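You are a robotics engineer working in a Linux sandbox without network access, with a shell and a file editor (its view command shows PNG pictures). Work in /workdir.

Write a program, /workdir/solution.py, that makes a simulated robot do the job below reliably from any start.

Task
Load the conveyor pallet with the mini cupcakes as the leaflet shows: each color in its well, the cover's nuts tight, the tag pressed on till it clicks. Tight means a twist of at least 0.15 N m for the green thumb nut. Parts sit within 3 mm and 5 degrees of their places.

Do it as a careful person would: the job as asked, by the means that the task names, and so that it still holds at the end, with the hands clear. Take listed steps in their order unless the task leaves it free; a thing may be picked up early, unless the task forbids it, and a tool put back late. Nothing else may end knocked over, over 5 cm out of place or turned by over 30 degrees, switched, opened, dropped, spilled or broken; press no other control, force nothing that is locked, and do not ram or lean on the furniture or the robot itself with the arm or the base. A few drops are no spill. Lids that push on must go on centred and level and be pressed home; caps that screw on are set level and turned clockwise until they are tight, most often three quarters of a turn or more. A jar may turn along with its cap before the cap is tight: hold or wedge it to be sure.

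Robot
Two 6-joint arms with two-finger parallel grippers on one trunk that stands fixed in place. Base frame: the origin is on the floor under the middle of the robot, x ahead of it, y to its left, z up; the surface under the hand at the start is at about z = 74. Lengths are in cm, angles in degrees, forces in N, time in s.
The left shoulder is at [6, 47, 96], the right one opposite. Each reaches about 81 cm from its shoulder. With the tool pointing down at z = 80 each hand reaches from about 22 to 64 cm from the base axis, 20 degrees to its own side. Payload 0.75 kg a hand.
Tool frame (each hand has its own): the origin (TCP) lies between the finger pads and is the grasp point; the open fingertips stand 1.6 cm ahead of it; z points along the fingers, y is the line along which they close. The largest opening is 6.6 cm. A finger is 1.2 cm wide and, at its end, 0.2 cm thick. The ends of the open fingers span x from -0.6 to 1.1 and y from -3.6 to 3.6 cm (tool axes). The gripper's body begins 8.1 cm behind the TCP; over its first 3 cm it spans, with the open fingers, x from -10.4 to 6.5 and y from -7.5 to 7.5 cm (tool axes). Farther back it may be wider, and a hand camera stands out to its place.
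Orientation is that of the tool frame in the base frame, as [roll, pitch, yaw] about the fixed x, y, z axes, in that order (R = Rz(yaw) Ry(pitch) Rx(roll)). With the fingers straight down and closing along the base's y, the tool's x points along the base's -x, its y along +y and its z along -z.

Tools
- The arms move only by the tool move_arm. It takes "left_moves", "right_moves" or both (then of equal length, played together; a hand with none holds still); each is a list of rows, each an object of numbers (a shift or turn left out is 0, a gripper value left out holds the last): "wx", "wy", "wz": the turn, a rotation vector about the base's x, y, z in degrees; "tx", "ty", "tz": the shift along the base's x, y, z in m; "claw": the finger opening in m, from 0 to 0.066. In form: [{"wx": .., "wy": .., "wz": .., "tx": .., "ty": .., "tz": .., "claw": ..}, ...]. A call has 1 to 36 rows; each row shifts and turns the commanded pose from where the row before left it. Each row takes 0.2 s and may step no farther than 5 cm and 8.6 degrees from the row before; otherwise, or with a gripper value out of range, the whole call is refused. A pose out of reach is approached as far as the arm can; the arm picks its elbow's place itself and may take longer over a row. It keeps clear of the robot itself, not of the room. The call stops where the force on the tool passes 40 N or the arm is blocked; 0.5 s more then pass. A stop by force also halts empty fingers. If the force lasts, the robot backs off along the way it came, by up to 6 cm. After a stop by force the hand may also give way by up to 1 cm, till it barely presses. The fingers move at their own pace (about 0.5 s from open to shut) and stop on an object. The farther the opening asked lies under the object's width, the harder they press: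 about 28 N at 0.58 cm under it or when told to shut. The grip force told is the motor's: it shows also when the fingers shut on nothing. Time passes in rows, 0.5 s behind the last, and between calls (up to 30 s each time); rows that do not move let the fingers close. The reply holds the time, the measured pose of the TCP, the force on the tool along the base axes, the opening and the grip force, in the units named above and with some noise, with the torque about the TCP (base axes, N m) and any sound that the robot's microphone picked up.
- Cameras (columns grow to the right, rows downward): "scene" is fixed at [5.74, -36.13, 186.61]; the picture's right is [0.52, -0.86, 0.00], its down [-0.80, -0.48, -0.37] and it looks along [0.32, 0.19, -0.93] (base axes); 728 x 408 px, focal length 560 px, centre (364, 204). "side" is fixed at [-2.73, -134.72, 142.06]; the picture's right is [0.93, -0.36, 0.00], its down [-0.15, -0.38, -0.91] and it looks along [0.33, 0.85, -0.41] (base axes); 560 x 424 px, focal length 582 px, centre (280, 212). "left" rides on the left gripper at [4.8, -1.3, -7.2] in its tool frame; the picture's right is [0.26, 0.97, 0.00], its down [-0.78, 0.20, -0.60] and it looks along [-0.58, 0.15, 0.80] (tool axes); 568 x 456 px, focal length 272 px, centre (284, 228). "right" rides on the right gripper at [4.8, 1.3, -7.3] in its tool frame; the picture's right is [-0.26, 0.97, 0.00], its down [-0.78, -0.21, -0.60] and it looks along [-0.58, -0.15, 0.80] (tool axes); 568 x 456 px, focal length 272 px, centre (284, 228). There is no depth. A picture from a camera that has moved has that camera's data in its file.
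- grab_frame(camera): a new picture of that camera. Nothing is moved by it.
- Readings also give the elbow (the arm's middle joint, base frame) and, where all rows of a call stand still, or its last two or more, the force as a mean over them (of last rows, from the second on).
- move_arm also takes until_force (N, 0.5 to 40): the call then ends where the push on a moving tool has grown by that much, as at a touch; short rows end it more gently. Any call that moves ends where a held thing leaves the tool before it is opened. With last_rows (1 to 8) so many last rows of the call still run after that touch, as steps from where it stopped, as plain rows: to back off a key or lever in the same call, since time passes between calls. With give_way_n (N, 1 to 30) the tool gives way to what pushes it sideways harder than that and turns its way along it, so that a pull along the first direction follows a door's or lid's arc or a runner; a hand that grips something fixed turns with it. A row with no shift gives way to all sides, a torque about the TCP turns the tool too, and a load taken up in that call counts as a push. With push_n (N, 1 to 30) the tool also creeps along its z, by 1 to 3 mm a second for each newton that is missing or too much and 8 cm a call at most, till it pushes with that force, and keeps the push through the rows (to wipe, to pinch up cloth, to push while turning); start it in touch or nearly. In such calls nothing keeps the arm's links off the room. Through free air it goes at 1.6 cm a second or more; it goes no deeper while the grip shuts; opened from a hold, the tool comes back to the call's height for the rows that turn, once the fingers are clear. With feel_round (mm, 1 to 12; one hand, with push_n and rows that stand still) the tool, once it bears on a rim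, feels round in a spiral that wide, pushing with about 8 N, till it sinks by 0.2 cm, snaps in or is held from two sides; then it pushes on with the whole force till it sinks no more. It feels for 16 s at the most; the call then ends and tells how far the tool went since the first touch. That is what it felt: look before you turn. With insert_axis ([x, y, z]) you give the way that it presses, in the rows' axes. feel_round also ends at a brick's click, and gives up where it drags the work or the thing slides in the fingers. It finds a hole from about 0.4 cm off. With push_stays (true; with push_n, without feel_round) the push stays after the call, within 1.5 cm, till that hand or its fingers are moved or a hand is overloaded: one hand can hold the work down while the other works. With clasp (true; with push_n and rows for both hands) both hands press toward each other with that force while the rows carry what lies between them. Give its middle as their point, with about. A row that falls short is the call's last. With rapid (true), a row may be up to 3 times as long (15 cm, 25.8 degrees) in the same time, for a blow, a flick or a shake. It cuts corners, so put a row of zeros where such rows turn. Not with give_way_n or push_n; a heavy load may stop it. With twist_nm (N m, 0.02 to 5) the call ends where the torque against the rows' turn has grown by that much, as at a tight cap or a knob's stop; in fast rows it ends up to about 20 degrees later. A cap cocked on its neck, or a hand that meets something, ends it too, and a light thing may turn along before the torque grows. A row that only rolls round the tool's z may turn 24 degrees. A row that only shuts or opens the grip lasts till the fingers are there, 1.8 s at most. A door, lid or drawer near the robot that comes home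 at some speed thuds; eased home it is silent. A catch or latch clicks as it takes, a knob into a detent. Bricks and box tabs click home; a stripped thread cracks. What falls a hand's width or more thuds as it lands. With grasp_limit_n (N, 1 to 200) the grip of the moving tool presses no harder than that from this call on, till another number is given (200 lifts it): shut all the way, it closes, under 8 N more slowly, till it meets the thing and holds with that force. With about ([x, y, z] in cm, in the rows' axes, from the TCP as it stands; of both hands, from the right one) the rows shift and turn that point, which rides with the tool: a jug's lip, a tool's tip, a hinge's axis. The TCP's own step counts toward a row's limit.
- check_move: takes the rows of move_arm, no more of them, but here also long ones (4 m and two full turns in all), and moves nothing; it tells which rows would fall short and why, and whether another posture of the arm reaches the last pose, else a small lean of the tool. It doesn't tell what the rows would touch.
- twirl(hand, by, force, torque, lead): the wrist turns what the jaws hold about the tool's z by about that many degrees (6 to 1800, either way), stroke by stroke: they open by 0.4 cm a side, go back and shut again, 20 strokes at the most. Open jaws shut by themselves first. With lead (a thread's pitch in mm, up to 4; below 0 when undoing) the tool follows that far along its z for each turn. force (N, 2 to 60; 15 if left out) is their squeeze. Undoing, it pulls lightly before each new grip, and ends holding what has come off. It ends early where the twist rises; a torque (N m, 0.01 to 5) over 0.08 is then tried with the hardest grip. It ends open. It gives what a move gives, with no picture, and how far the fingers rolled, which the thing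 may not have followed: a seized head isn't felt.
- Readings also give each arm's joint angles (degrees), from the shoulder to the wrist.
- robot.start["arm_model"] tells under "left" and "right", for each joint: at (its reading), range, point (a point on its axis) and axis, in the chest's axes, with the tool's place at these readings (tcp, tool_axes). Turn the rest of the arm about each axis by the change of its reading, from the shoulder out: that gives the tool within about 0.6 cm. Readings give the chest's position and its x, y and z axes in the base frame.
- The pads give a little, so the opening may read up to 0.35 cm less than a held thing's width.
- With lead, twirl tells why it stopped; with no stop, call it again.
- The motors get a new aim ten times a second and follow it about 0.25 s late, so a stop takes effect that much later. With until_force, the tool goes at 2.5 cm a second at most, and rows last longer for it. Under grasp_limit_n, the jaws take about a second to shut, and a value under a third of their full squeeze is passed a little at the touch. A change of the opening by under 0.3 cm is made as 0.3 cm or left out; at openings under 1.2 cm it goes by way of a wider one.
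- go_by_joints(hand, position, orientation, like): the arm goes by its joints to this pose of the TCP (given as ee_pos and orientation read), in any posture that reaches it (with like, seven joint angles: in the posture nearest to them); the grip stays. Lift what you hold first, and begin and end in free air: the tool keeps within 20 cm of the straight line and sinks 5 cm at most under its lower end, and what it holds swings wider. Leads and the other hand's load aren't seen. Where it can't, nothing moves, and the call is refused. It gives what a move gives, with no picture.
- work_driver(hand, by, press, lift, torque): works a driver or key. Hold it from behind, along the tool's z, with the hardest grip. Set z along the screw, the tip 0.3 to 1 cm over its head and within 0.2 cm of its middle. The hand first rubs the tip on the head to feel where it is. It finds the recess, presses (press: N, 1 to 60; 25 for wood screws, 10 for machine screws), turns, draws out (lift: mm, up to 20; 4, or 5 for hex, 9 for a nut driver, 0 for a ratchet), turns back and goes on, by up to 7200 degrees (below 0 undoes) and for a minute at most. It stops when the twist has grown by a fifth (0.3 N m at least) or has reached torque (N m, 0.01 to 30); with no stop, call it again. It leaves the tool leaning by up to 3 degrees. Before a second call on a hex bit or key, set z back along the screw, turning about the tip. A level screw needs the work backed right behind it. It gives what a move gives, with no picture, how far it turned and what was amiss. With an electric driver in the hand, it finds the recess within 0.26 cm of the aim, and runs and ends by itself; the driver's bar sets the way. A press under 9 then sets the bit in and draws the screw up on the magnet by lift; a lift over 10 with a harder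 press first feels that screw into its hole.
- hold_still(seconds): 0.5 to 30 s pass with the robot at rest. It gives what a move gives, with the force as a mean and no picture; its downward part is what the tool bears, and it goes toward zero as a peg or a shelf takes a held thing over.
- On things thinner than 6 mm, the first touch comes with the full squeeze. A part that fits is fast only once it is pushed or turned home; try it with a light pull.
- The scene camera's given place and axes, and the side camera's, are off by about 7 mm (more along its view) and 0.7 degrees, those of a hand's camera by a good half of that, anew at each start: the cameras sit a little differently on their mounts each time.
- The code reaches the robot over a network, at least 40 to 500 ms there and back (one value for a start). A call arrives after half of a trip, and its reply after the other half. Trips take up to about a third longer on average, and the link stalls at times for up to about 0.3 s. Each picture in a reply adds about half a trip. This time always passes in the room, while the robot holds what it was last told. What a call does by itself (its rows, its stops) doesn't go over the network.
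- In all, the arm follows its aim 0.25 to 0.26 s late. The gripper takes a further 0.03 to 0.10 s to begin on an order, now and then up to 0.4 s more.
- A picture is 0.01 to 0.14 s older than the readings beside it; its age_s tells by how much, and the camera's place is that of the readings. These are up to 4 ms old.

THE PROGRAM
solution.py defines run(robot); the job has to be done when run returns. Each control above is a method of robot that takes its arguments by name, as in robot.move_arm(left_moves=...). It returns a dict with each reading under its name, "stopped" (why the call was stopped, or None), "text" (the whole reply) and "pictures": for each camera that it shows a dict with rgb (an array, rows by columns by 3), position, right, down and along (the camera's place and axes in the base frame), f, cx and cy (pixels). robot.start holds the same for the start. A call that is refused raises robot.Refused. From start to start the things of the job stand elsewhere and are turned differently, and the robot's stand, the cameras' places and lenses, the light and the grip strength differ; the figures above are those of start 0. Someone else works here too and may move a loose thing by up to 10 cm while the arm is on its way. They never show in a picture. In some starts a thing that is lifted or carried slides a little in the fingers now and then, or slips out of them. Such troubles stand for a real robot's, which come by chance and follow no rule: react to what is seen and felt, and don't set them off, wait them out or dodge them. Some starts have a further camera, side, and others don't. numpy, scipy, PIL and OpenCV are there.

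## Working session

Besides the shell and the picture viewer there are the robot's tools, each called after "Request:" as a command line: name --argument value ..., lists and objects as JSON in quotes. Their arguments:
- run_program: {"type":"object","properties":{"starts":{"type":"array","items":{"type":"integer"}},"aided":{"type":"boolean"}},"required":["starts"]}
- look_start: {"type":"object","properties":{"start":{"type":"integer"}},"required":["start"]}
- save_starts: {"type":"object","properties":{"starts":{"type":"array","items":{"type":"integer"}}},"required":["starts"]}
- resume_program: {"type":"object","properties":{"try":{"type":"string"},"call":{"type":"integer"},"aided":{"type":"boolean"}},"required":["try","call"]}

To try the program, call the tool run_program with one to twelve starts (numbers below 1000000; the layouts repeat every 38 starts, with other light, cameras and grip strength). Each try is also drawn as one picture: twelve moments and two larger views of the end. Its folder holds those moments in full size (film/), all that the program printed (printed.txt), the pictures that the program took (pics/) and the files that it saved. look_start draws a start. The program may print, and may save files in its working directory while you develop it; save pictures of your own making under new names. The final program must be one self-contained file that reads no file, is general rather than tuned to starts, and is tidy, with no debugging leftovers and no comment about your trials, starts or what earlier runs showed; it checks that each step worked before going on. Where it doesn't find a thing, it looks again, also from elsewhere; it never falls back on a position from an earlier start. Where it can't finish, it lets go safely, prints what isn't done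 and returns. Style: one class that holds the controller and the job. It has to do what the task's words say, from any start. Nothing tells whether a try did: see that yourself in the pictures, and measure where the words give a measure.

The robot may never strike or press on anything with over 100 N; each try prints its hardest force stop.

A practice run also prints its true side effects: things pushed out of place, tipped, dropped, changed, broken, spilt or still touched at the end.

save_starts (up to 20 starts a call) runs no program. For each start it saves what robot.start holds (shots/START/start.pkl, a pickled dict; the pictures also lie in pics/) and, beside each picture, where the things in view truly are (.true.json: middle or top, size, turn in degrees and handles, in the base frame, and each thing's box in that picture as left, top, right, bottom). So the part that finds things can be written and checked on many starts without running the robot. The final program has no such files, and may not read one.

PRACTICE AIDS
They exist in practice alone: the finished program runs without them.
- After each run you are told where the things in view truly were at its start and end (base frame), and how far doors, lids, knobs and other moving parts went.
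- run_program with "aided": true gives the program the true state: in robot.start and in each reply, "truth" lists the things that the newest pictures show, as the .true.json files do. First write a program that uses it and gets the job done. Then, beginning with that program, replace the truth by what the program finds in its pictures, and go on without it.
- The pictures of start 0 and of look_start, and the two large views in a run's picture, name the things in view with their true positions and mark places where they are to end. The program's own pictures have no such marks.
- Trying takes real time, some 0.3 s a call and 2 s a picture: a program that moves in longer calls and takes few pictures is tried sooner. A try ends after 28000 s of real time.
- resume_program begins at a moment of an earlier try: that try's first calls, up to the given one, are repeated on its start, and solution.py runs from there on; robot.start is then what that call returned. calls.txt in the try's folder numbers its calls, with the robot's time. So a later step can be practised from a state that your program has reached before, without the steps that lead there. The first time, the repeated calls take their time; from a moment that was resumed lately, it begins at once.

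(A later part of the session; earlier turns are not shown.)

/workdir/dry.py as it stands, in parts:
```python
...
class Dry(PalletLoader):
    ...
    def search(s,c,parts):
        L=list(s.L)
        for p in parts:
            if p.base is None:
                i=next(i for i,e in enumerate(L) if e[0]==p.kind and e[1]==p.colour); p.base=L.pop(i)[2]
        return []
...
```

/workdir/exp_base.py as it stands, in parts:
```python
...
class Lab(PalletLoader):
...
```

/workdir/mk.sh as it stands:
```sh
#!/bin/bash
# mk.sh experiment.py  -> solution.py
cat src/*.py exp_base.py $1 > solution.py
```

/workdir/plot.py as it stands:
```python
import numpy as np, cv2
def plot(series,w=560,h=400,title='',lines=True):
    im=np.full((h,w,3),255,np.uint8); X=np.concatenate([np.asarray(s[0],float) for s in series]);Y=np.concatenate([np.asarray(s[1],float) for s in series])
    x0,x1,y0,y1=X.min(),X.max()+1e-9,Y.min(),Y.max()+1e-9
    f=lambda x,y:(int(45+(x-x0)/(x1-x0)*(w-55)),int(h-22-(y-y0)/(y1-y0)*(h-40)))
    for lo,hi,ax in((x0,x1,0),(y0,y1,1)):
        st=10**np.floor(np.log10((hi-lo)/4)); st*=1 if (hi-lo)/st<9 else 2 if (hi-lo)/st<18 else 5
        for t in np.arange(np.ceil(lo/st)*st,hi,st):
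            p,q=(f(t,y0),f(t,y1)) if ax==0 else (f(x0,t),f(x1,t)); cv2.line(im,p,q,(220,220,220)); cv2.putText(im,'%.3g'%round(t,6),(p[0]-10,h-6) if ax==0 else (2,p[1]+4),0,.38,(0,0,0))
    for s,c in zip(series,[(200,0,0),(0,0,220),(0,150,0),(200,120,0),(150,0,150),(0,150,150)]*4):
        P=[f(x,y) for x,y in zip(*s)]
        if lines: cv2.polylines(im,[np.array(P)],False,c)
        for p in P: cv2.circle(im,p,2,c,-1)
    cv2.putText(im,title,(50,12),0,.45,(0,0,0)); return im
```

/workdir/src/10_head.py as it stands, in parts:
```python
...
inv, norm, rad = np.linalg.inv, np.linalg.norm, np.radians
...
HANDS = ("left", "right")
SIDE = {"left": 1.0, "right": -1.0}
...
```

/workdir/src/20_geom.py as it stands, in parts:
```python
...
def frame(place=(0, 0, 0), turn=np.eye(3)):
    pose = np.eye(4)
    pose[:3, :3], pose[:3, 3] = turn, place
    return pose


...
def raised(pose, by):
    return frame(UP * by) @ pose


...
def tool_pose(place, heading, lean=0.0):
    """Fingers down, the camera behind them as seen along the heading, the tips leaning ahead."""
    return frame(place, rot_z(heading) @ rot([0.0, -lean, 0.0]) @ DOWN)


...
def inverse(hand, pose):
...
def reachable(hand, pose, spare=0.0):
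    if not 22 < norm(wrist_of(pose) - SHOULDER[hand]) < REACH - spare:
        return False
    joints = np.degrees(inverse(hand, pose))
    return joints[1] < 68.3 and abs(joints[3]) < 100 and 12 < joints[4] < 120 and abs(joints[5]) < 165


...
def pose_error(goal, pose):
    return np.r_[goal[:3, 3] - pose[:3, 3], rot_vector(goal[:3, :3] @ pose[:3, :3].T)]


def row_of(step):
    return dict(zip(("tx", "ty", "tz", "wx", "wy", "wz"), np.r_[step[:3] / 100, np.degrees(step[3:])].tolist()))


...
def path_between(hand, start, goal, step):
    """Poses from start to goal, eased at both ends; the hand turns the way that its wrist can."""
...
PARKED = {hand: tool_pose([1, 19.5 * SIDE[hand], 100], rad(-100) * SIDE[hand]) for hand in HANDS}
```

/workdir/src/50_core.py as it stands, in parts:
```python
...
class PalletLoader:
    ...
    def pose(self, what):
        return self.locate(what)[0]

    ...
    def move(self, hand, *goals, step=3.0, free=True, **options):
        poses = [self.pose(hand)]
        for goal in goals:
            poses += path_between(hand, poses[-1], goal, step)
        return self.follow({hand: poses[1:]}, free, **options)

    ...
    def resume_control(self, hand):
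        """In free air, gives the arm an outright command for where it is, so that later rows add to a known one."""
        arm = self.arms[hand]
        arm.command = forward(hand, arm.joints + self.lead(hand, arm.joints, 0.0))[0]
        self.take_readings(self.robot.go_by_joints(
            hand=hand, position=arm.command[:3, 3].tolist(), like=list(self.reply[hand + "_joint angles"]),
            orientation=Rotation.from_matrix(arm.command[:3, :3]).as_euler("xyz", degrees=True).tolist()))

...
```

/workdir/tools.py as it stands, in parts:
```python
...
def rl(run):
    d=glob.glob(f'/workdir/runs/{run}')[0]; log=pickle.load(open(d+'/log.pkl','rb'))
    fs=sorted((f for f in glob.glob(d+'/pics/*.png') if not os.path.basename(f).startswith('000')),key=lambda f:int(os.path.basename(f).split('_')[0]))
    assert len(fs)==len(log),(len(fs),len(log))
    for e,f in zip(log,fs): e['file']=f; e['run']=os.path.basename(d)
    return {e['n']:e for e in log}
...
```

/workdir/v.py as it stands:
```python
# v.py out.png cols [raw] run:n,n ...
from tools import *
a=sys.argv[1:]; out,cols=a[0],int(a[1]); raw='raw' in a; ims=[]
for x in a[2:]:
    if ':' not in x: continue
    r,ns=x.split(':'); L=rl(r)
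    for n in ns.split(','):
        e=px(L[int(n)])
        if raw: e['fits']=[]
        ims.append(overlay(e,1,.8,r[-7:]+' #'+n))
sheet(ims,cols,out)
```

View /workdir/a.png

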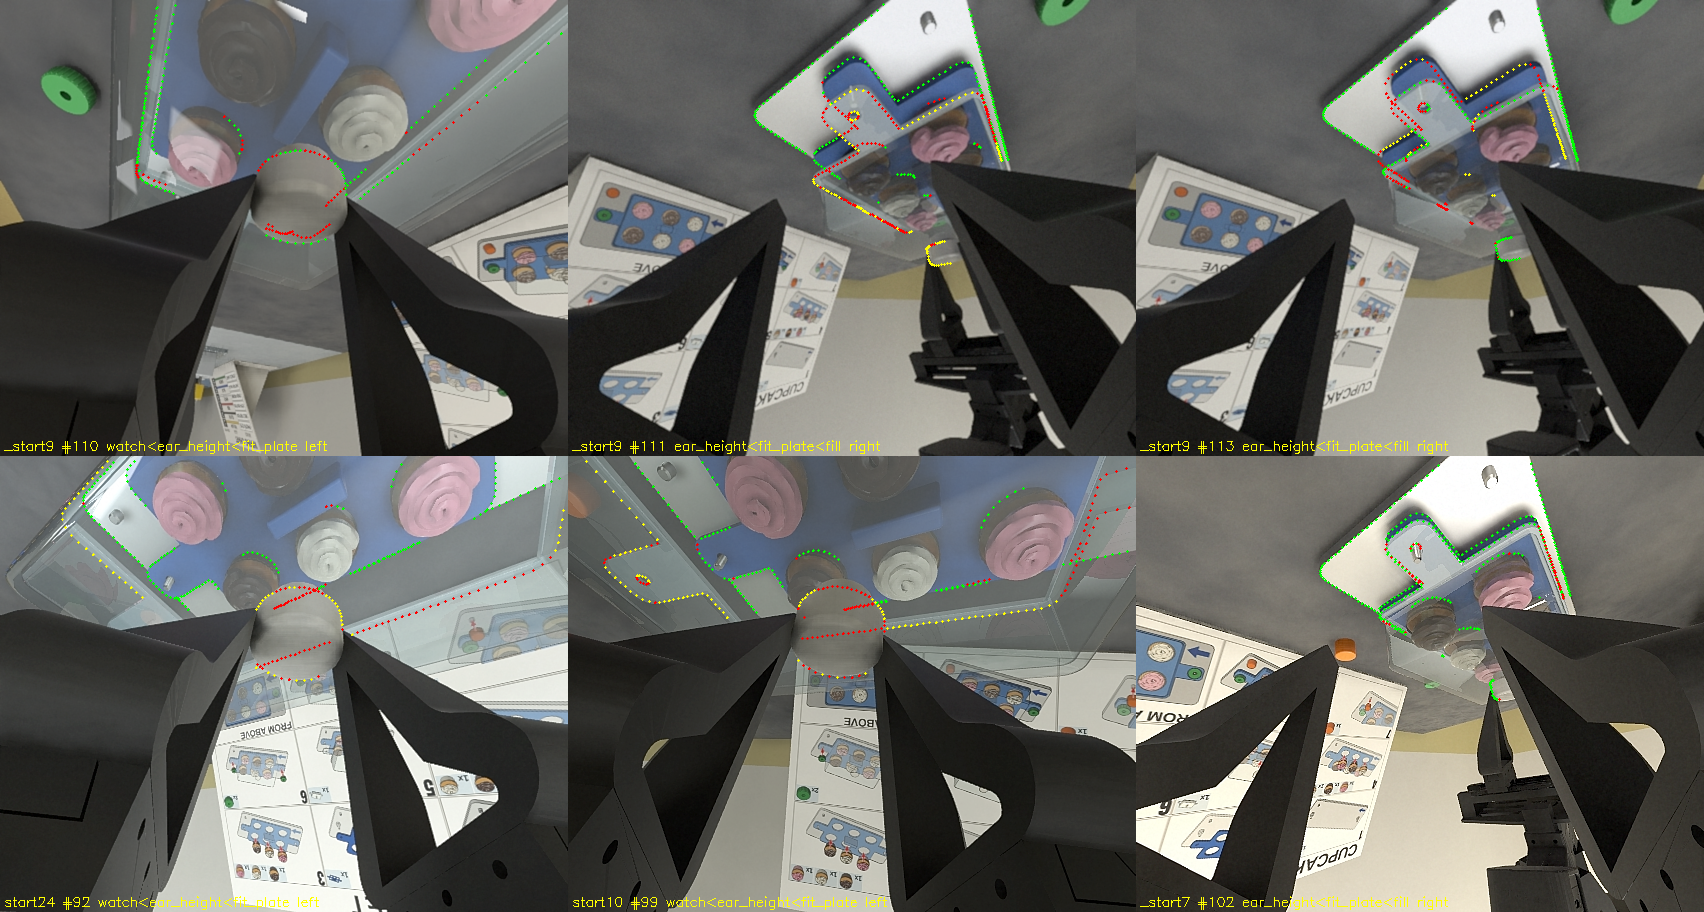

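```bash
cd /workdir && grep -B14 "no hold of the nest" runs/021_start24/log.txt | head -16 | cut -c1-170; echo; grep -B7 -m1 "FAILED.*white cupcake has shifted" runs/021_start9/log.txt | cut -c1-170; echo; grep -B4 -A45 -m1 '!!! t378' runs/021_start10/log.txt | grep -v "search scene" | cut -c1-170
```

```text
   #18 slide left pallet ok p1.00 l645 s1 true [45.4, -4.4, 75.9] tilt 0 off [-0.32  0.42  0.  ]
t112 rise<slide<make_room right [ 45.15 -17.45  86.16] err [0.16 0.03 0.26] [ 0.3 -0.4 -0. ] F [-3.0, -1.9, -1.5] w 2.41 
   #19 slide right pallet ok p1.00 l398 s1 true [45.4, -4.4, 75.9] tilt 0 off [-0.34  0.46 -0.  ]
== fit_plate t112 nest
== take t112 nest right lean 0 cost 1.8
t116 travel<park<take left [  1.   19.5 100. ] err [-0.01 -0.06  0.01] [-0.1 -0.  -0.2] F [1.9, 2.4, -2.1] w 2.41 
t120 travel<reach_for<take right [ 39.4  -42.81  85.4 ] err [0.01 0.03 0.07] [0.  0.1 0.3] F [0.2, 0.0, -1.6] w 3.03 
   #20 reach_for right nest ok p1.00 l1270 s2 true [39.4, -43.1, 75.8] tilt 0 off [-0.29  0.56  0.  ]
t123 reach_for<take<fetch right [ 39.36 -42.69  80.9 ] err [-0.14  0.04  0.  ] [0.  0.1 0.1] F [1.3, -0.6, -0.9] w 3.03 
   #21 reach_for right nest ok p0.99 l1345 s1 true [39.4, -43.1, 75.8] tilt 0 off [-0.32  0.55  0.  ]
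t126 reach_for<take<fetch right [ 39.35 -42.7   76.4 ] err [-0.14 -0.04  0.02] [-0.   0.  -0.3] F [0.6, 0.1, -1.7] w 3.03 
   #22 reach_for right nest ok p0.94 l1260 s1 true [39.4, -43.1, 75.8] tilt 0 off [-0.34  0.52 -0.  ]
t128 settle<reach_for<take right [ 39.32 -42.72  76.4 ] err [-0.09 -0.01  0.01] [ 0.1  0.2 -0. ] F [0.9, -0.3, -0.4] w 3.03 
GRIP right nest 2.41 31.6
== FAILED take RuntimeError('the right hand has no hold of the nest')
== FAILED fit_plate RuntimeError('the right hand has no hold of the nest')

t122 reach_for<take<put_aside right [ 35.31 -11.19  77.2 ] err [-0.03  0.11  0.01] [ 0.1  0.1 -0.2] F [-1.6, -2.1, -0.5] w 5.76 
   #21 reach_for right white cupcake ok p0.97 l333 s1 true [35.5, -11.6, 76.7] tilt 0 off [-0.34  0.25  0.  ]
t125 settle<reach_for<take right [ 35.34 -11.18  77.2 ] err [-0.11 -0.08 -0.08] [-0.1  0.2 -0.2] F [1.7, 1.9, -1.2] w 5.76 
t126 settle<reach_for<take right [ 35.34 -11.18  77.2 ] err [ 0.03  0.08 -0.05] [ 0.2 -0.1  0. ] F [-2.0, -2.5, 0.5] w 5.76 
GRIP right cupcake 4.06 7.1
t131 take<put_aside<clear_up right [ 35.4  -11.11  80.25] err [-0.01 -0.06  0.07] [-0.2  0.1 -0.1] F [-0.3, 0.6, -0.7] w 3.73 
   #22 watch right white cupcake BAD p0.57 l101 s1 true [35.5, -11.5, 79.7] tilt 0 off [-0.33  0.21 -0.07] rel [ 0.35 -0.    3.24] tl 0.2
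== FAILED take RuntimeError('the white cupcake has shifted in the fingers')

t371 settle<reach_for<take left [23.55  7.56 77.2 ] err [-0.14 -0.04 -1.41] [0.1 0.  0.1] F [1.2, -0.2, 2.8] w 5.82 
t372 settle<reach_for<take left [23.55  7.56 77.2 ] err [-0.14 -0.05 -1.39] [0.  0.  0.1] F [0.1, -0.3, 2.8] w 5.82 
t373 settle<reach_for<take left [23.55  7.56 77.2 ] err [-0.12 -0.07 -1.39] [0.  0.  0.1] F [0.4, 0.0, 3.4] w 5.82 
GRIP left cupcake 3.9 1.8
!!! t378 take<fetch<seat_cupcake stopped in row 4 (left hand): the held thing left the tool; the commanded pose is now the measured one None []
== FAILED take RuntimeError('stopped in row 4 (left hand): the held thing left the tool; the commanded pose is now the measured one')
== FAILED seat_cupcake RuntimeError('stopped in row 4 (left hand): the held thing left the tool; the commanded pose is now the measured one')
== MISHAP stopped in row 4 (left hand): the held thing left the tool; the commanded pose is now the measured one
== WITHDRAW
t381 rise<withdraw<withdraw left [23.5   7.82 85.06] err [-0.14  0.65  1.2 ] [ 1.1  0.5 -0.7] F [-0.7, 3.4, -1.7] w 3.27 
t385 travel<park<withdraw left [  1.   19.5 100. ] err [0.32 0.61 1.06] [-0.5  0.2 -0. ] F [0.7, 2.1, -1.6] w 3.27 
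== survey t385
== seat_cupcake t385 white cupcake
== take t385 white cupcake left lean 0 cost 2.3
t392 travel<reach_for<take left [23.49  7.9  86.2 ] err [0.1 0.1 1. ] [-0.2 -0.   0.1] F [1.7, -1.4, -0.8] w 5.76 
   #79 reach_for left white cupcake ok p1.00 l257 s1 true [23.4, 7.6, 76.7] tilt 0 off [-0.07  0.59  0.  ]
t395 reach_for<take<fetch left [23.45  7.98 81.7 ] err [0.13 0.04 0.54] [-0.   0.   0.2] F [-0.7, 0.9, -0.2] w 5.76 
   #80 reach_for left white cupcake ok p1.00 l323 s0 true [23.4, 7.6, 76.7] tilt 0 off [-0.07  0.61  0.  ]
t396 reach_for<take<fetch left [23.46  8.   77.2 ] err [ 0.09  0.15 -1.35] [0.1 0.1 0.1] F [0.1, -0.9, 3.1] w 5.76 
   #81 reach_for left white cupcake ok p1.00 l393 s0 true [23.4, 7.6, 76.7] tilt 0 off [-0.08  0.63  0.  ]
t398 settle<reach_for<take left [23.45  8.01 77.2 ] err [ 0.13 -0.07 -1.11] [-0.4 -0.2  0.1] F [-1.2, 1.6, 2.0] w 5.76 
t399 settle<reach_for<take left [23.45  8.01 77.2 ] err [ 0.12 -0.1  -1.11] [-0.4 -0.2 -0. ] F [-0.6, 0.7, 1.5] w 5.76 
t400 settle<reach_for<take left [23.45  8.01 77.2 ] err [ 0.12 -0.1  -1.1 ] [-0.4 -0.2 -0. ] F [-1.0, 1.3, 2.2] w 5.76 
GRIP left cupcake 3.9 2.9
t405 take<fetch<seat_cupcake left [23.38  8.13 81.25] err [ 0.03 -0.15 -0.07] [-0.9 -0.3 -0.2] F [2.8, -6.3, -1.4] w 3.84 
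   #82 watch left white cupcake ok p0.89 l211 s0 true [23.5, 7.8, 79.8] tilt 1 off [-0.15  0.58 -0.04] rel [0.03 0.02 4.27] tl 0.9
t409 travel<hover<set_down left [41.14  0.96 84.28] err [-0.3  -0.14  0.63] [-0.6 -0.6 -0.3] F [5.1, -6.0, -0.1] w 3.84 
   #83 watch left pallet ok p1.00 l712 s4 true [45.0, -6.4, 75.9] tilt 0 off [-0.18  0.77  0.  ]
   #83 watch left nest ok p0.97 l730 s11 true [44.9, -6.4, 77.8] tilt 0 off [-0.14  0.75 -0.08] rel [ 0.02 -0.07  1.91] tl 0.3
   #83 watch left white cupcake ok p0.85 l201 s0 true [41.4, 0.5, 82.1] tilt 0 off [-0.04  0.73 -0.1 ] rel [0.02 0.04 4.28] tl 1.0
t412 hover<set_down<seat_cupcake left [41.16  0.94 80.98] err [-0.04 -0.29  0.6 ] [-0.3 -0.3 -0.2] F [0.2, -0.6, -2.2] w 3.84 
   #84 watch left pallet ok p1.00 l722 s6 true [45.0, -6.4, 75.9] tilt 0 off [-0.16  0.78  0.  ]
   #84 watch left nest ok p0.95 l706 s6 true [44.9, -6.4, 77.8] tilt 0 off [-0.13  0.75 -0.08] rel [ 0.03 -0.08  1.92] tl 0.3
   #84 watch left white cupcake ok p0.96 l225 s0 true [41.2, 0.7, 78.9] tilt 0 off [-0.06  0.65 -0.1 ] rel [0.02 0.04 4.27] tl 0.4
t414 settle<hover<set_down left [41.17  0.94 80.97] err [-0.13 -0.09  0.05] [ 0.1 -0.  -0.2] F [8.0, -9.6, -0.5] w 3.84 
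t416 settle<hover<set_down left [41.17  0.94 80.97] err [-0.1  -0.11 -0.26] [-0.1 -0.2 -0.2] F [0.0, -0.1, -0.1] w 3.84 
t417 settle<hover<set_down left [41.17  0.94 80.97] err [ 0.07 -0.21  0.25] [-0.3 -0.3 -0. ] F [-7.2, 8.1, -1.4] w 3.84 
t420 lower<set_down<seat_cupcake left [41.17  0.94 79.27] err [-0.01 -0.07 -0.07] [ 0.1 -0.   0. ] F [-4.1, 5.0, 0.5] w 3.84 
t423 rise<set_down<seat_cupcake left [41.22  0.98 84.34] err [-0.16  0.2   0.18] [ 0. -0. -0.] F [3.7, -3.7, -1.1] w 5.82 
   #85 set_down left white cupcake ok p1.00 l288 s1 true [41.3, 0.4, 77.9] tilt 0 off [-0.12  0.73 -0.1 ] rel [-6.88 -3.4   1.1 ] tl 0.4
   #86 check_seat left pallet ok p1.00 l670 s1 true [45.0, -6.4, 75.9] tilt 0 off [-0.15  0.79  0.  ]
   #86 check_seat left nest ok p0.85 l687 s5 true [44.9, -6.4, 77.8] tilt 0 off [-0.13  0.75 -0.08] rel [ 0.04 -0.08  1.92] tl 0.3
```

```bash
cd /workdir && grep -h "check_seat.*cupcake" runs/021_start*/log.txt | cut -c1-170;  grep -h "watch.*cupcake" runs/021_start*/log.txt | awk '{print $4,$6,$7,$8}' | sort | awk '{printf "%s %s %s %s; ",$1,$2,$3,$4} END{print ""}'
```

```text
   #50 check_seat right pink cupcake ok p0.90 l231 s0 true [48.0, 0.5, 77.9] tilt 0 off [-0.26  0.75 -0.07] rel [-6.75  3.27  1.13] tl 0.3
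   #58 check_seat right white cupcake ok p1.00 l272 s0 true [48.2, -6.4, 77.9] tilt 0 off [-0.26  0.8   0.01] rel [0.07 3.22 1.21] tl 0.2
   #66 check_seat right brown cupcake ok p0.97 l305 s0 true [48.5, -13.2, 77.9] tilt 0 off [-0.19  0.86  0.01] rel [6.89 3.29 1.21] tl 0.1
   #74 check_seat right brown cupcake ok p1.00 l256 s0 true [41.4, -6.7, 77.9] tilt 0 off [-0.17  0.77 -0.03] rel [ 0.17 -3.57  1.17] tl 0.3
   #86 check_seat left white cupcake ok p1.00 l290 s0 true [41.3, 0.4, 77.9] tilt 0 off [-0.15  0.75 -0.03] rel [-6.89 -3.43  1.18] tl 0.7
   #94 check_seat right pink cupcake ok p1.00 l308 s1 true [41.9, -13.3, 77.9] tilt 0 off [-0.18  0.73  0.03] rel [ 6.85 -3.44  1.22] tl 0.2
   #47 check_seat right pink cupcake ok p0.93 l211 s0 true [49.1, 2.3, 77.9] tilt 0 off [-0.22  0.5  -0.01] rel [-6.81  3.55  1.18] tl 0.1
   #55 check_seat right white cupcake ok p0.97 l223 s0 true [48.8, -4.6, 77.9] tilt 0 off [-0.15  0.48 -0.05] rel [0.08 3.41 1.14] tl 1.0
   #63 check_seat right brown cupcake ok p1.00 l270 s0 true [48.7, -11.4, 77.9] tilt 0 off [-0.12  0.46 -0.07] rel [6.92 3.4  1.13] tl 0.6
   #71 check_seat left white cupcake ok p1.00 l312 s2 true [42.0, 2.5, 77.9] tilt 0 off [-0.14  0.51 -0.1 ] rel [-6.92 -3.54  1.11] tl 0.3
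   #79 check_seat right brown cupcake ok p1.00 l234 s0 true [42.1, -4.6, 77.9] tilt 0 off [-0.13  0.52 -0.01] rel [ 0.15 -3.35  1.19] tl 0.2
   #87 check_seat right pink cupcake ok p0.99 l284 s0 true [41.8, -11.3, 77.9] tilt 0 off [-0.1   0.53 -0.04] rel [ 6.87 -3.52  1.16] tl 0.5
   #50 check_seat left pink cupcake ok p0.96 l276 s1 true [42.5, 4.2, 77.9] tilt 0 off [ 0.1  -0.28  0.07] rel [-6.84  3.31  1.27] tl 0.2
   #58 check_seat right white cupcake ok p0.92 l270 s0 true [42.8, -2.8, 77.9] tilt 0 off [-0.05 -0.27 -0.03] rel [0.13 3.45 1.18] tl 0.3
   #66 check_seat right brown cupcake ok p0.95 l288 s0 true [42.9, -9.4, 77.9] tilt 0 off [-0.14 -0.37 -0.11] rel [6.83 3.42 1.1 ] tl 0.5
   #74 check_seat left brown cupcake ok p1.00 l302 s0 true [35.9, -2.8, 77.9] tilt 0 off [-0.04 -0.27  0.  ] rel [ 0.07 -3.45  1.19] tl 0.6
   #82 check_seat left white cupcake ok p0.93 l267 s0 true [35.6, 4.2, 77.9] tilt 0 off [ 0.12 -0.23 -0.04] rel [-6.95 -3.55  1.15] tl 0.4
   #90 check_seat right pink cupcake ok p1.00 l304 s0 true [36.1, -9.5, 77.9] tilt 0 off [-0.09 -0.31  0.03] rel [ 6.82 -3.4   1.22] tl 0.6
   #63 check_seat right pink cupcake ok p1.00 l259 s0 true [45.2, 1.6, 77.9] tilt 0 off [-0.35  0.17 -0.01] rel [-6.78  3.49  1.18] tl 0.4
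   #71 check_seat right white cupcake ok p0.87 l257 s0 true [44.7, -5.2, 77.9] tilt 0 off [-0.37  0.25 -0.04] rel [-0.03  3.39  1.15] tl 0.1
   #79 check_seat right brown cupcake ok p1.00 l288 s0 true [44.2, -12.2, 77.9] tilt 0 off [-0.26  0.36 -0.07] rel [6.94 3.42 1.13] tl 0.7
   #87 check_seat left white cupcake ok p0.97 l302 s0 true [38.1, 1.9, 77.9] tilt 0 off [-0.33  0.34 -0.02] rel [-6.72 -3.6   1.18] tl 0.4
   #95 check_seat right brown cupcake ok p1.00 l243 s0 true [38.0, -4.9, 77.9] tilt 0 off [-0.31  0.27 -0.03] rel [ 0.08 -3.33  1.17] tl 0.3
   #103 check_seat right pink cupcake ok p0.94 l274 s1 true [37.4, -11.8, 77.9] tilt 0 off [-0.22  0.34  0.02] rel [ 6.95 -3.47  1.23] tl 0.1
brown ok p0.75 l142; brown ok p0.77 l116; brown ok p0.80 l156; brown ok p0.81 l136; brown ok p0.81 l147; brown ok p0.83 l144; brown ok p0.84 l164; brown ok p0.85 l127; brown ok p0.85 l128; brown ok p0.85 l142; brown ok p0.85 l152; brown ok p0.88 l160; brown ok p0.89 l139; brown ok p0.90 l149; brown ok p0.91 l132; brown ok p0.91 l138; brown ok p0.91 l179; brown ok p0.92 l174; brown ok p0.93 l177; brown ok p0.94 l137; brown ok p0.94 l165; brown ok p0.95 l156; brown ok p0.95 l157; brown ok p0.95 l186; brown ok p0.95 l195; brown ok p0.96 l159; brown ok p0.97 l174; brown ok p0.97 l185; brown ok p1.00 l158; brown ok p1.00 l189; pink ok p0.79 l150; pink ok p0.82 l124; pink ok p0.84 l150; pink ok p0.84 l156; pink ok p0.87 l100; pink ok p0.87 l205; pink ok p0.88 l101; pink ok p0.88 l125; pink ok p0.88 l139; pink ok p0.89 l206; pink ok p0.89 l210; pink ok p0.90 l168; pink ok p0.91 l131; pink ok p0.91 l208; pink ok p0.91 l216; pink ok p0.92 l161; pink ok p0.92 l168; pink ok p0.95 l190; pink ok p0.96 l115; pink ok p0.96 l224; pink ok p0.97 l188; pink ok p1.00 l145; pink ok p1.00 l150; pink ok p1.00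 l192; white BAD p0.57 l101; white ok p0.78 l111; white ok p0.78 l114; white ok p0.78 l149; white ok p0.80 l115; white ok p0.81 l141; white ok p0.85 l201; white ok p0.86 l154; white ok p0.87 l153; white ok p0.88 l165; white ok p0.89 l211; white ok p0.90 l171; white ok p0.91 l219; white ok p0.92 l166; white ok p0.93 l164; white ok p0.94 l172; white ok p0.96 l225; white ok p0.97 l182; white ok p0.97 l183; white ok p0.97 l184; white ok p0.97 l188; white ok p0.98 l231; white ok p1.00 l163; white ok p1.00 l179; white ok p1.00 l181; white ok p1.00 l183; white ok p1.00 l187; white ok p1.00 l240; 
```

```bash
cd /workdir && awk '/== fit_plate t461/{f=1} f' runs/021_start10/log.txt | grep -v "search scene" | cut -c1-180 | sed -n 1,30p; for s in 7 9 10 24; do echo; echo $s; grep -E "^t[0-9]" runs/021_start$s/log.txt | python3 -c "
import sys,re,numpy as np
for l in sys.stdin:
    m=re.search(r'err \[([^\]]*)\]',l); e=np.array(m.group(1).split(),float)
    if np.linalg.norm(e)>0.6: print(l[:150].rstrip())
"; done
```

```text
== fit_plate t461 cover
== take t461 cover left lean 24 cost 3.4
t467 travel<park<take right [  1.  -19.5 100. ] err [-0.02  0.06  0.07] [-0.2 -0.   0.2] F [0.5, -2.3, -2.6] w 5.82 
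t472 travel<reach_for<take left [39.43 33.63 90.46] err [ 0.12 -0.86 -0.72] [-0.9  0.2 -0.4] F [0.5, 1.6, 0.1] w 4.83 
   #95 reach_for left cover ok p0.97 l803 s1 true [43.3, 31.3, 77.9] tilt 0 off [-0.45  0.79  0.  ]
t475 reach_for<take<fetch left [41.11 32.87 86.35] err [ 0.41 -0.58 -0.65] [-0.5  0.1 -0.2] F [-3.0, 0.6, -0.2] w 4.83 
   #96 reach_for left cover ok p0.93 l894 s0 true [43.3, 31.3, 77.9] tilt 0 off [-0.45  0.79  0.  ]
t478 reach_for<take<fetch left [42.79 32.12 82.24] err [ 0.56 -0.64 -0.46] [-0.4  0.  -0.3] F [-1.3, -0.9, -0.1] w 4.83 
   #97 reach_for left cover ok p0.83 l852 s3 true [43.3, 31.3, 77.9] tilt 0 off [-0.44  0.76  0.  ]
t481 settle<reach_for<take left [42.8  32.1  82.24] err [ 0.36 -0.47 -0.15] [-0.6  0.2 -0.4] F [0.7, -0.7, -2.4] w 4.83 
t482 settle<reach_for<take left [42.8  32.1  82.24] err [ 0.32 -0.39 -0.07] [-0.7 -0.1 -0. ] F [-4.5, 3.2, -0.9] w 4.83 
t484 settle<reach_for<take left [42.8  32.1  82.24] err [-0.01 -0.16 -0.17] [-0.2  0.3 -0.2] F [0.0, -0.4, 1.1] w 4.83 
GRIP left cover 3.03 24.3
t487 take<fetch<fit_plate left [42.81 32.12 85.42] err [0.04 0.07 0.31] [ 0.  -0.6  0.2] F [0.8, 0.5, -3.5] w 3.03 
   #98 watch left cover ok p0.82 l787 s1 true [43.3, 31.3, 80.7] tilt 0 off [-0.46  0.71 -0.1 ] rel [ 3.33 -0.    7.72] tl 0.6
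t493 travel<fit_plate<fill left [44.76 -5.58 91.42] err [1.05 1.61 1.81] [ 1.1 -2.8  3.8] F [-8.1, 13.0, -3.2] w 3.03 
t498 travel<aim_camera<fit_plate right [ 43.12 -23.58  88.15] err [-0.11 -0.11 -0.12] [-0.   0.4  0.2] F [-1.0, -1.2, -0.4] w 5.82 
   #99 watch left pallet ok p0.80 l264 s2 true [45.0, -6.4, 75.9] tilt 0 off [0.05 0.84 0.  ]
   #99 watch left nest ok p0.68 l346 s15 true [44.9, -6.4, 77.8] tilt 0 off [-0.05  0.54 -0.07] rel [ 0.05 -0.08  1.93] tl 0.3
   #99 watch left cover BAD p0.60 l578 s13 true [43.6, -7.9, 85.1] tilt 2 off [-0.11  0.54  0.08] rel [3.34 0.   7.73] tl 3.3
== FAILED fit_plate RuntimeError('the cover has shifted in the fingers')
== MISHAP the cover has shifted in the fingers
== WITHDRAW
t502 rise<withdraw<withdraw right [ 43.25 -23.4   92.32] err [-0.08 -0.08  0.13] [-0.1  0.1 -0.1] F [1.4, 1.0, -2.1] w 6.6 
t507 travel<park<withdraw right [  1.  -19.5 100. ] err [ 0.01  0.24 -0.1 ] [ 0.1 -0.1  0. ] F [1.5, -3.2, -2.4] w 6.6 
t509 rise<withdraw<withdraw left [42.99 -6.34 93.72] err [0.39 0.98 0.89] [ 1.  -1.5  2.1] F [-8.7, 12.4, -2.4] w 3.03 
t517 travel<withdraw<withdraw left [42.74 32.08 84.42] err [ 1.07 -0.26  1.57] [0.8 1.8 0.2] F [1.6, 0.6, -1.0] w 3.0 
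   #100 withdraw left cover ok p0.85 l797 s1 true [42.4, 31.7, 78.3] tilt 2 off [-0.51  0.63 -0.07] rel [3.54 0.15 7.75] tl 1.2
t520 lower<withdraw<withdraw left [42.71 32.15 82.52] err [0.19 0.03 0.01] [0.2 3.  0.1] F [-1.7, 1.6, 11.9] w 3.0 
t523 rise<withdraw<withdraw left [42.25 32.16 87.05] err [ 0.83 -0.23  1.4 ] [-0.1  0.8  0.3] F [-0.7, 1.1, -2.5] w 4.8 

7
t147 slide<make_room<fill left [40.1  11.57 78.15] err [ 0.5   0.83 -0.01] [0.6 0.3 0.7] F [5.0, -8.1, 0.8] w 0.53
t147 slide<make_room<fill right [ 39.35 -15.18  78.21] err [-0.63  0.8   0.01] [0.5 0.  1. ] F [2.8, -1.4, -0.3] w 0.53
t372 settle<hover<set_down left [36.16 -2.99 80.01] err [-0.13  0.23 -0.63] [ 0.4  0.1 -0. ] F [-9.8, 14.0, 0.7] w 4.0
t1197 reach_for<take<fetch right [54.25 -9.07 80.43] err [-0.11 -0.28 -0.86] [-0.1  0.2  0. ] F [-11.5, -10.0, 0.9] w 3.63
t1209 take<fetch<press_on right [55.35 -8.99 79.02] err [0.31 0.18 1.12] [ 0.4 -0.7  0.1] F [7.2, 7.1, -3.4] w 2.25

9
t213 settle<reach_for<slide left [50.46  6.01 78.23] err [ 0.06 -0.16  0.67] [-0.2 -0.   0. ] F [12.2, -11.9, -3.2] w 2.39
t240 slide<make_room<fill right [ 39.66 -17.95  78.19] err [-0.74  0.32  0.01] [-0.2  0.6  0.8] F [4.0, 1.2, 0.4] w 0.52
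t650 lower<withdraw<withdraw left [37.66 33.81 82.  ] err [-0.44  0.15 -0.47] [ 0.6  0.8 -0.6] F [0.1, 0.5, 2.1] w 3.06

10
t142 slide<make_room<fill left [44.91  8.84 78.29] err [ 0.56  0.8  -0.03] [0.6 0.1 0.8] F [1.1, -2.3, -1.0] w 0.54
t142 slide<make_room<fill right [ 45.24 -18.2   78.16] err [-0.56  0.87  0.01] [ 0.3 -0.   0.7] F [-2.2, -5.0, 1.0] w 0.54
t370 reach_for<take<fetch left [23.57  7.55 77.2 ] err [-0.14 -0.04 -1.44] [0.1 0.  0.1] F [1.7, -0.6, 1.6] w 5.82
t371 settle<reach_for<take left [23.55  7.56 77.2 ] err [-0.14 -0.04 -1.41] [0.1 0.  0.1] F [1.2, -0.2, 2.8] w 5.82
t372 settle<reach_for<take left [23.55  7.56 77.2 ] err [-0.14 -0.05 -1.39] [0.  0.  0.1] F [0.1, -0.3, 2.8] w 5.82
t373 settle<reach_for<take left [23.55  7.56 77.2 ] err [-0.12 -0.07 -1.39] [0.  0.  0.1] F [0.4, 0.0, 3.4] w 5.82
t381 rise<withdraw<withdraw left [23.5   7.82 85.06] err [-0.14  0.65  1.2 ] [ 1.1  0.5 -0.7] F [-0.7, 3.4, -1.7] w 3.27
t385 travel<park<withdraw left [  1.   19.5 100. ] err [0.32 0.61 1.06] [-0.5  0.2 -0. ] F [0.7, 2.1, -1.6] w 3.27
t392 travel<reach_for<take left [23.49  7.9  86.2 ] err [0.1 0.1 1. ] [-0.2 -0.   0.1] F [1.7, -1.4, -0.8] w 5.76
t396 reach_for<take<fetch left [23.46  8.   77.2 ] err [ 0.09  0.15 -1.35] [0.1 0.1 0.1] F [0.1, -0.9, 3.1] w 5.76
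t398 settle<reach_for<take left [23.45  8.01 77.2 ] err [ 0.13 -0.07 -1.11] [-0.4 -0.2  0.1] F [-1.2, 1.6, 2.0] w 5.76
t399 settle<reach_for<take left [23.45  8.01 77.2 ] err [ 0.12 -0.1  -1.11] [-0.4 -0.2 -0. ] F [-0.6, 0.7, 1.5] w 5.76
t400 settle<reach_for<take left [23.45  8.01 77.2 ] err [ 0.12 -0.1  -1.1 ] [-0.4 -0.2 -0. ] F [-1.0, 1.3, 2.2] w 5.76
t409 travel<hover<set_down left [41.14  0.96 84.28] err [-0.3  -0.14  0.63] [-0.6 -0.6 -0.3] F [5.1, -6.0, -0.1] w 3.84
t412 hover<set_down<seat_cupcake left [41.16  0.94 80.98] err [-0.04 -0.29  0.6 ] [-0.3 -0.3 -0.2] F [0.2, -0.6, -2.2] w 3.84
t429 travel<park<take left [  1.   19.5 100. ] err [ 0.39  0.54 -0.85] [ 0.2  0.2 -0. ] F [-0.3, -2.6, 0.1] w 5.82
t472 travel<reach_for<take left [39.43 33.63 90.46] err [ 0.12 -0.86 -0.72] [-0.9  0.2 -0.4] F [0.5, 1.6, 0.1] w 4.83
t475 reach_for<take<fetch left [41.11 32.87 86.35] err [ 0.41 -0.58 -0.65] [-0.5  0.1 -0.2] F [-3.0, 0.6, -0.2] w 4.83
t478 reach_for<take<fetch left [42.79 32.12 82.24] err [ 0.56 -0.64 -0.46] [-0.4  0.  -0.3] F [-1.3, -0.9, -0.1] w 4.83
t481 settle<reach_for<take left [42.8  32.1  82.24] err [ 0.36 -0.47 -0.15] [-0.6  0.2 -0.4] F [0.7, -0.7, -2.4] w 4.83
t493 travel<fit_plate<fill left [44.76 -5.58 91.42] err [1.05 1.61 1.81] [ 1.1 -2.8  3.8] F [-8.1, 13.0, -3.2] w 3.03
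t509 rise<withdraw<withdraw left [42.99 -6.34 93.72] err [0.39 0.98 0.89] [ 1.  -1.5  2.1] F [-8.7, 12.4, -2.4] w 3.03
t517 travel<withdraw<withdraw left [42.74 32.08 84.42] err [ 1.07 -0.26  1.57] [0.8 1.8 0.2] F [1.6, 0.6, -1.0] w 3.0
t523 rise<withdraw<withdraw left [42.25 32.16 87.05] err [ 0.83 -0.23  1.4 ] [-0.1  0.8  0.3] F [-0.7, 1.1, -2.5] w 4.8
t528 travel<park<withdraw left [  1.   19.5 100. ] err [ 0.11 -0.15  1.26] [ 0.3 -0.1  0.6] F [1.1, -0.1, -1.0] w 4.8
t534 travel<reach_for<take left [39.42 33.65 90.47] err [0.21 0.11 0.67] [0.1 0.7 0.3] F [-1.6, 1.6, -1.4] w 4.8
t584 travel<fit_plate<fill left [44.83 -5.7  91.27] err [ 0.01 -0.04  0.87] [-0.4 -0.4  0.2] F [7.4, -10.8, -3.8] w 3.06

24
t102 slide<make_room<fill left [44.78  8.96 78.23] err [-0.66 -0.56 -0.02] [ 0.1  0.3 -0.4] F [4.5, -1.2, -0.2] w 0.51
```

```bash
cd /workdir && python3 - <<'E'
from tools import *
L=rl('021_start10')
for n in (77,81):
    e=L[n]; T=e['tools']['left']; print(e['tag'],T, np.degrees(inverse('left',T)))
E
python3 v.py a.png 2 021_start10:81,78 021_start9:22 ; cat > e1.py <<'E'
def run(robot):
    s=Lab(robot)
    for hand in HANDS:
        s.resume_control(hand)
        s.move(hand, raised(s.pose(hand), 3), tool_pose([30, 30 * SIDE[hand], 102], rad(-35) * SIDE[hand]), PARKED[hand], step=4.0)
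    hand='left'
    s.move(hand,tool_pose([30,15,100],rad(-50)),step=4)
    def probe(goal):
        ps=[s.arms[hand].command,raised(goal,100-goal[2,3])]+[raised(goal,d) for d in (10,6,4,2,0)]
        r=robot.check_move(left_moves=[row_of(pose_error(b,a)) for a,b in zip(ps,ps[1:])])
        return r
    for h in (0,-60,-120,60):
        r=probe(tool_pose([23.5,7.6,77.2],rad(h))); print(h,r['text'][:600],{k:v for k,v in r.items() if k not in('text','truth')})
E
./mk.sh e1.py
```

```text
reach_for<take<fetch [[-0.51  0.86  0.   23.71]
 [ 0.86  0.51 -0.    7.59]
 [-0.   -0.   -1.   78.64]
 [ 0.    0.    0.    1.  ]] [-65.79  31.3  100.21  -0.04  48.4   -6.47]
reach_for<take<fetch [[-0.5   0.87  0.   23.37]
 [ 0.87  0.5  -0.    7.84]
 [-0.   -0.   -1.   78.54]
 [ 0.    0.    0.    1.  ]] [-66.08  30.88 101.25   0.    47.74  -5.89]
```

Request:
run_program --starts '[10]' --aided true

```text
start 10: the program ran to its end; ended at 16 s after 9 calls; force stops 0; side effects: none; picture: runs/022_start10/film.png
truly, at the start (base frame, cm): conveyor pallet middle [46.5, -8.5, 75.9], turned -90.0 degrees; nest plate middle [45.6, -45.4, 75.8], turned 177.0 degrees; pink mini cupcake middle [32.5, -18.5, 76.7], turned 85.0 degrees; white mini cupcake middle [23.5, 7.1, 76.7], turned -101.0 degrees; brown mini cupcake middle [58.1, -31.2, 76.7], turned -133.0 degrees; white mini cupcake middle [31.2, -8.3, 76.7], turned -30.0 degrees; brown mini cupcake middle [31.1, 6.5, 76.7], turned -50.0 degrees; pink mini cupcake middle [24.4, -22.5, 76.7], turned -27.0 degrees; clear cover middle [43.3, 31.3, 77.9], turned 96.0 degrees; green thumb nut middle [23.2, -11.4, 74.8], turned 92.0 degrees; green thumb nut middle [41.4, 11.3, 74.8], turned -37.0 degrees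; orange tag middle [39.3, -29.6, 74.9], turned 121.0 degrees; cupcake pallet leaflet middle [71.4, -1.6, 87.3], turned -102.0 degrees
truly, at the end (base frame, cm): conveyor pallet middle [46.5, -8.5, 75.9], turned -90.0 degrees; nest plate middle [45.6, -45.4, 75.8], turned 177.0 degrees; pink mini cupcake middle [32.5, -18.5, 76.7], turned 85.0 degrees; white mini cupcake middle [23.5, 7.1, 76.7], turned -101.0 degrees; brown mini cupcake middle [58.1, -31.2, 76.7], turned -133.0 degrees; white mini cupcake middle [31.2, -8.3, 76.7], turned -30.0 degrees; brown mini cupcake middle [31.1, 6.5, 76.7], turned -50.0 degrees; pink mini cupcake middle [24.4, -22.5, 76.7], turned -27.0 degrees; clear cover middle [43.3, 31.3, 77.9], turned 96.0 degrees; green thumb nut middle [23.2, -11.4, 74.8], turned 92.0 degrees; green thumb nut middle [41.4, 11.3, 74.8], turned -37.0 degrees; orange tag middle [39.3, -29.6, 74.9], turned 121.0 degrees
0 every row is in reach {'stopped': None, 'every row is in reach': '', 'pictures': {}}
-60 left hand would fall short: row 5, 6 (row 5: the arm would meet the robot's body; short by 1.2 cm and 0.0 degrees; no clear posture reaches the last pose from here; it does with the tool turned by [-8.0, 13.0, 0.0] degrees about the base axes) {'stopped': None, 'left hand would fall short': "row 5, 6 (row 5: the arm would meet the robot's body; short by 1.2 cm and 0.0 degrees; no clear posture reaches the last pose from here; it does with the tool turned by [-8.0, 13.0, 0.0] degrees about the base axes)", 'pictures': {}}
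-120 left hand would fall short: row 5, 6 (row 5: the arm would meet the robot's body; short by 1.3 cm and 0.0 degrees; no clear posture reaches the last pose from here; it does with the tool turned by [7.0, 13.0, 0.0] degrees about the base axes) {'stopped': None, 'left hand would fall short': "row 5, 6 (row 5: the arm would meet the robot's body; short by 1.3 cm and 0.0 degrees; no clear posture reaches the last pose from here; it does with the tool turned by [7.0, 13.0, 0.0] degrees about the base axes)", 'pictures': {}}
60 left hand would fall short: row 5, 6 (row 5: the arm would meet the robot's body; short by 0.6 cm and 0.0 degrees; no clear posture reaches the last pose from here; it does with the tool turned by [-4.0, 14.0, 0.0] degrees about the base axes) {'stopped': None, 'left hand would fall short': "row 5, 6 (row 5: the arm would meet the robot's body; short by 0.6 cm and 0.0 degrees; no clear posture reaches the last pose from here; it does with the tool turned by [-4.0, 14.0, 0.0] degrees about the base axes)", 'pictures': {}}
```

View /workdir/a.png

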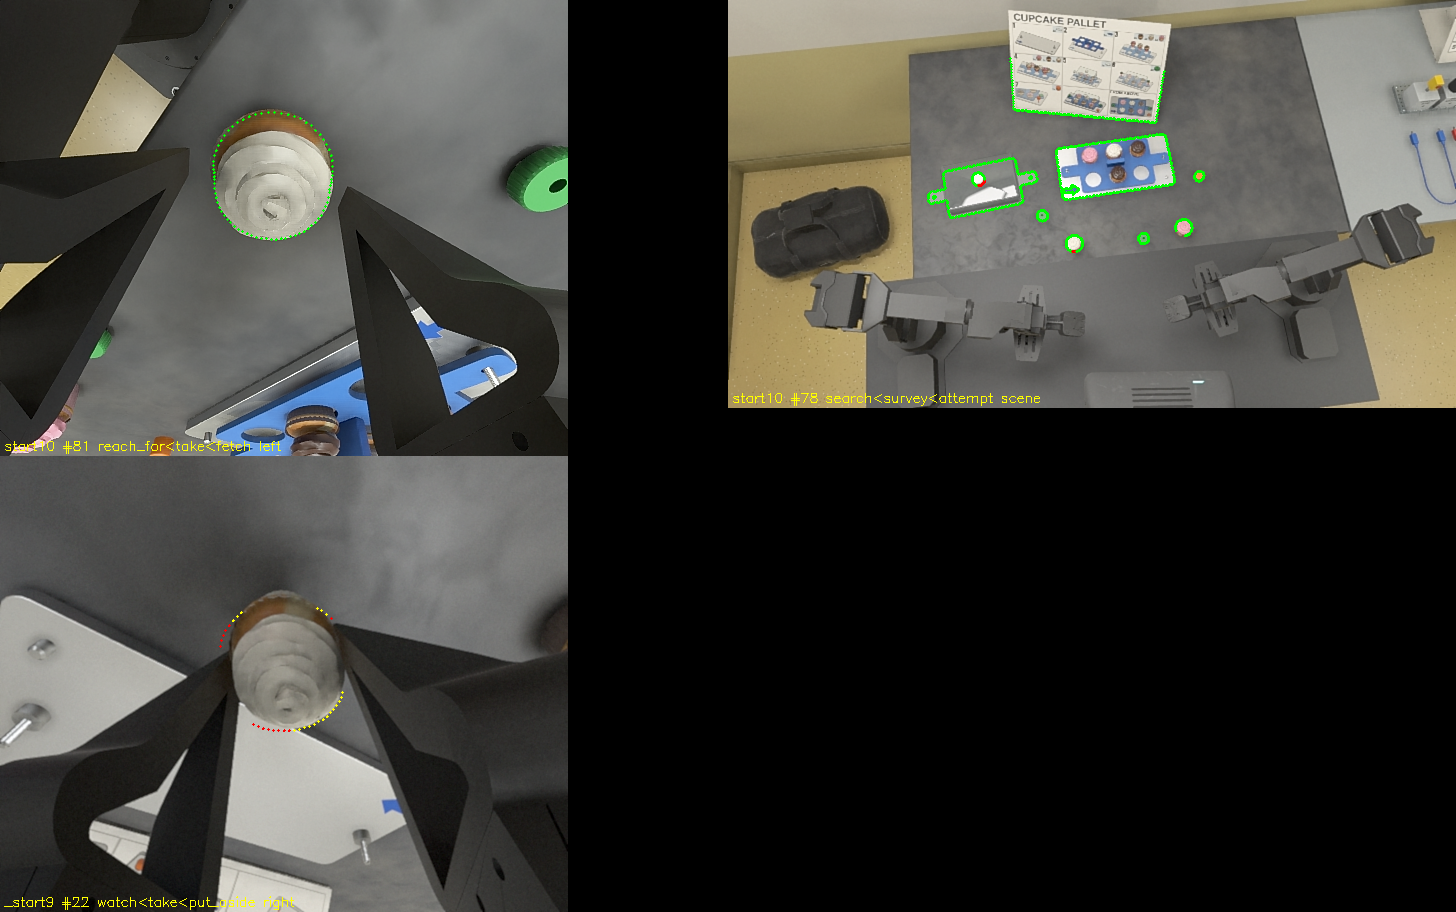

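```bash
cd /workdir && cat > e1.py <<'E'
import re
def run(robot):
    s=Lab(robot)
    for hand in HANDS:
        s.resume_control(hand)
        s.move(hand, raised(s.pose(hand), 3), tool_pose([30, 30 * SIDE[hand], 102], rad(-35) * SIDE[hand]), PARKED[hand], step=4.0)
    out=[]
    for hand in HANDS:
      s.move(hand,tool_pose([32,20*SIDE[hand],100],rad(-45*SIDE[hand])),step=4)
      for y in ((0,22,42) if hand=='left' else (-12,)):
        for z,lean in ((75.9,0),(78,0),(81,0),(77,18),(77,30)):
            line=[]
            for h in range(-180,180,30):
                goal=tool_pose([33,y,z],rad(h),rad(lean))
                if not reachable(hand,goal) or not reachable(hand,frame((-10,0,0))@goal): line.append('  - '); continue
                mid=path_between(hand,s.arms[hand].command,raised(goal,100-z),20)
                mid=[mid[len(mid)//2],mid[-1]]
                xs=np.arange(33,17,-.5)
                ps=[s.arms[hand].command]+mid+[frame((x-33,0,0))@goal for x in xs]
                try: r=robot.check_move(**{hand+'_moves':[row_of(pose_error(b,a)) for a,b in zip(ps,ps[1:])]})
                except robot.Refused as e: line.append(' ref'); continue
                m=re.search(r'\(row (\d+): ([^;]*);',r['text'])
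                x=xs[max(0,int(m.group(1))-3)] if m else 17
                why=m.group(2) if m else ''
                out.append((hand,y,z,lean,h,x,why,r['text'])); line.append('%4.1f'%x+('' if 'body' in why or not why else '?'))
            print(hand,y,z,lean,' '.join(line))
      s.move(hand,PARKED[hand],step=4)
    pickle.dump(out,open('body.pkl','wb'))
E
./mk.sh e1.py
```

```text
(no output)
```

Request:
run_program --starts '[10]' --aided true

```text
start 10: the program ran to its end; ended at 60 s after 160 calls; force stops 0; side effects: none; picture: runs/023_start10/film.png
truly, at the start (base frame, cm): conveyor pallet middle [46.5, -8.5, 75.9], turned -90.0 degrees; nest plate middle [45.6, -45.4, 75.8], turned 177.0 degrees; pink mini cupcake middle [32.5, -18.5, 76.7], turned 85.0 degrees; white mini cupcake middle [23.5, 7.1, 76.7], turned -101.0 degrees; brown mini cupcake middle [58.1, -31.2, 76.7], turned -133.0 degrees; white mini cupcake middle [31.2, -8.3, 76.7], turned -30.0 degrees; brown mini cupcake middle [31.1, 6.5, 76.7], turned -50.0 degrees; pink mini cupcake middle [24.4, -22.5, 76.7], turned -27.0 degrees; clear cover middle [43.3, 31.3, 77.9], turned 96.0 degrees; green thumb nut middle [23.2, -11.4, 74.8], turned 92.0 degrees; green thumb nut middle [41.4, 11.3, 74.8], turned -37.0 degrees; orange tag middle [39.3, -29.6, 74.9], turned 121.0 degrees; cupcake pallet leaflet middle [71.4, -1.6, 87.3], turned -102.0 degrees
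truly, at the end (base frame, cm): conveyor pallet middle [46.5, -8.5, 75.9], turned -90.0 degrees; nest plate middle [45.6, -45.4, 75.8], turned 177.0 degrees; pink mini cupcake middle [32.5, -18.5, 76.7], turned 85.0 degrees; white mini cupcake middle [23.5, 7.1, 76.7], turned -101.0 degrees; brown mini cupcake middle [58.1, -31.2, 76.7], turned -133.0 degrees; white mini cupcake middle [31.2, -8.3, 76.7], turned -30.0 degrees; brown mini cupcake middle [31.1, 6.5, 76.7], turned -50.0 degrees; pink mini cupcake middle [24.4, -22.5, 76.7], turned -27.0 degrees; clear cover middle [43.3, 31.3, 77.9], turned 96.0 degrees; green thumb nut middle [23.2, -11.4, 74.8], turned 92.0 degrees; green thumb nut middle [41.4, 11.3, 74.8], turned -37.0 degrees; orange tag middle [39.3, -29.6, 74.9], turned 121.0 degrees
left 0 75.9 0 20.0 22.5 24.5 24.5 24.5 23.0 23.0 22.5 24.5 25.0   -  22.5
left 0 78 0 20.0 22.5 23.5 23.0 24.0 22.5 20.0 22.5 24.0 23.0   -  22.5
left 0 81 0 19.0 21.0 22.5 22.5 22.5 21.5 19.0 21.5 22.5 22.5   -  21.5
left 0 77 18 18.0 21.0 23.0 24.5 25.5 25.5 26.0 24.0 25.5   -    -    - 
left 0 77 30   -  20.0 22.5 25.0   -  26.5 27.0 25.5   -    -    -    - 
left 22 75.9 0 20.0 22.5 24.5 24.5 24.5 23.0 23.0 22.5 24.5 25.0   -    - 
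left 22 78 0 20.0 22.5 23.5 23.0 24.0 22.5 20.0 22.5 24.0 23.0   -    - 
left 22 81 0 19.0 21.0 22.5 22.5 22.5 21.5 19.0 21.5 22.5 22.5   -    - 
left 22 77 18 18.5 21.0 23.0 24.5   -  25.5 26.0 24.0 25.5 24.5   -    - 
left 22 77 30 18.0 20.0 22.5   -    -    -  27.0 25.5 26.5 25.0   -    - 
left 42 75.9 0   -    -    -    -    -    -    -    -    -    -    -    - 
left 42 78 0   -    -    -    -    -    -    -    -    -    -    -    - 
left 42 81 0   -    -    -    -    -    -    -    -    -    -    -    - 
left 42 77 18   -  21.0   -    -    -    -    -    -    -    -  23.0   - 
left 42 77 30   -    -  22.5   -    -    -    -    -    -  25.0   -    - 
right -12 75.9 0 20.0 22.5   -  25.0 24.5 22.5 23.0 23.0 24.5 25.0 24.5 22.5
right -12 78 0 20.0 22.5   -  23.0 24.0 22.5 20.0 22.5 24.0 23.0 23.5 22.5
right -12 81 0 19.0 21.5   -  22.5 22.5 21.5 19.0 21.5 22.5 22.5 22.5 21.0
right -12 77 18 18.5 21.0   -  24.5 25.5 24.0 26.0 25.5 25.5 24.5 23.0 21.0
right -12 77 30 18.0 20.0   -  25.0 26.5 25.5 27.0 26.5   -  25.0 22.5 20.0
```

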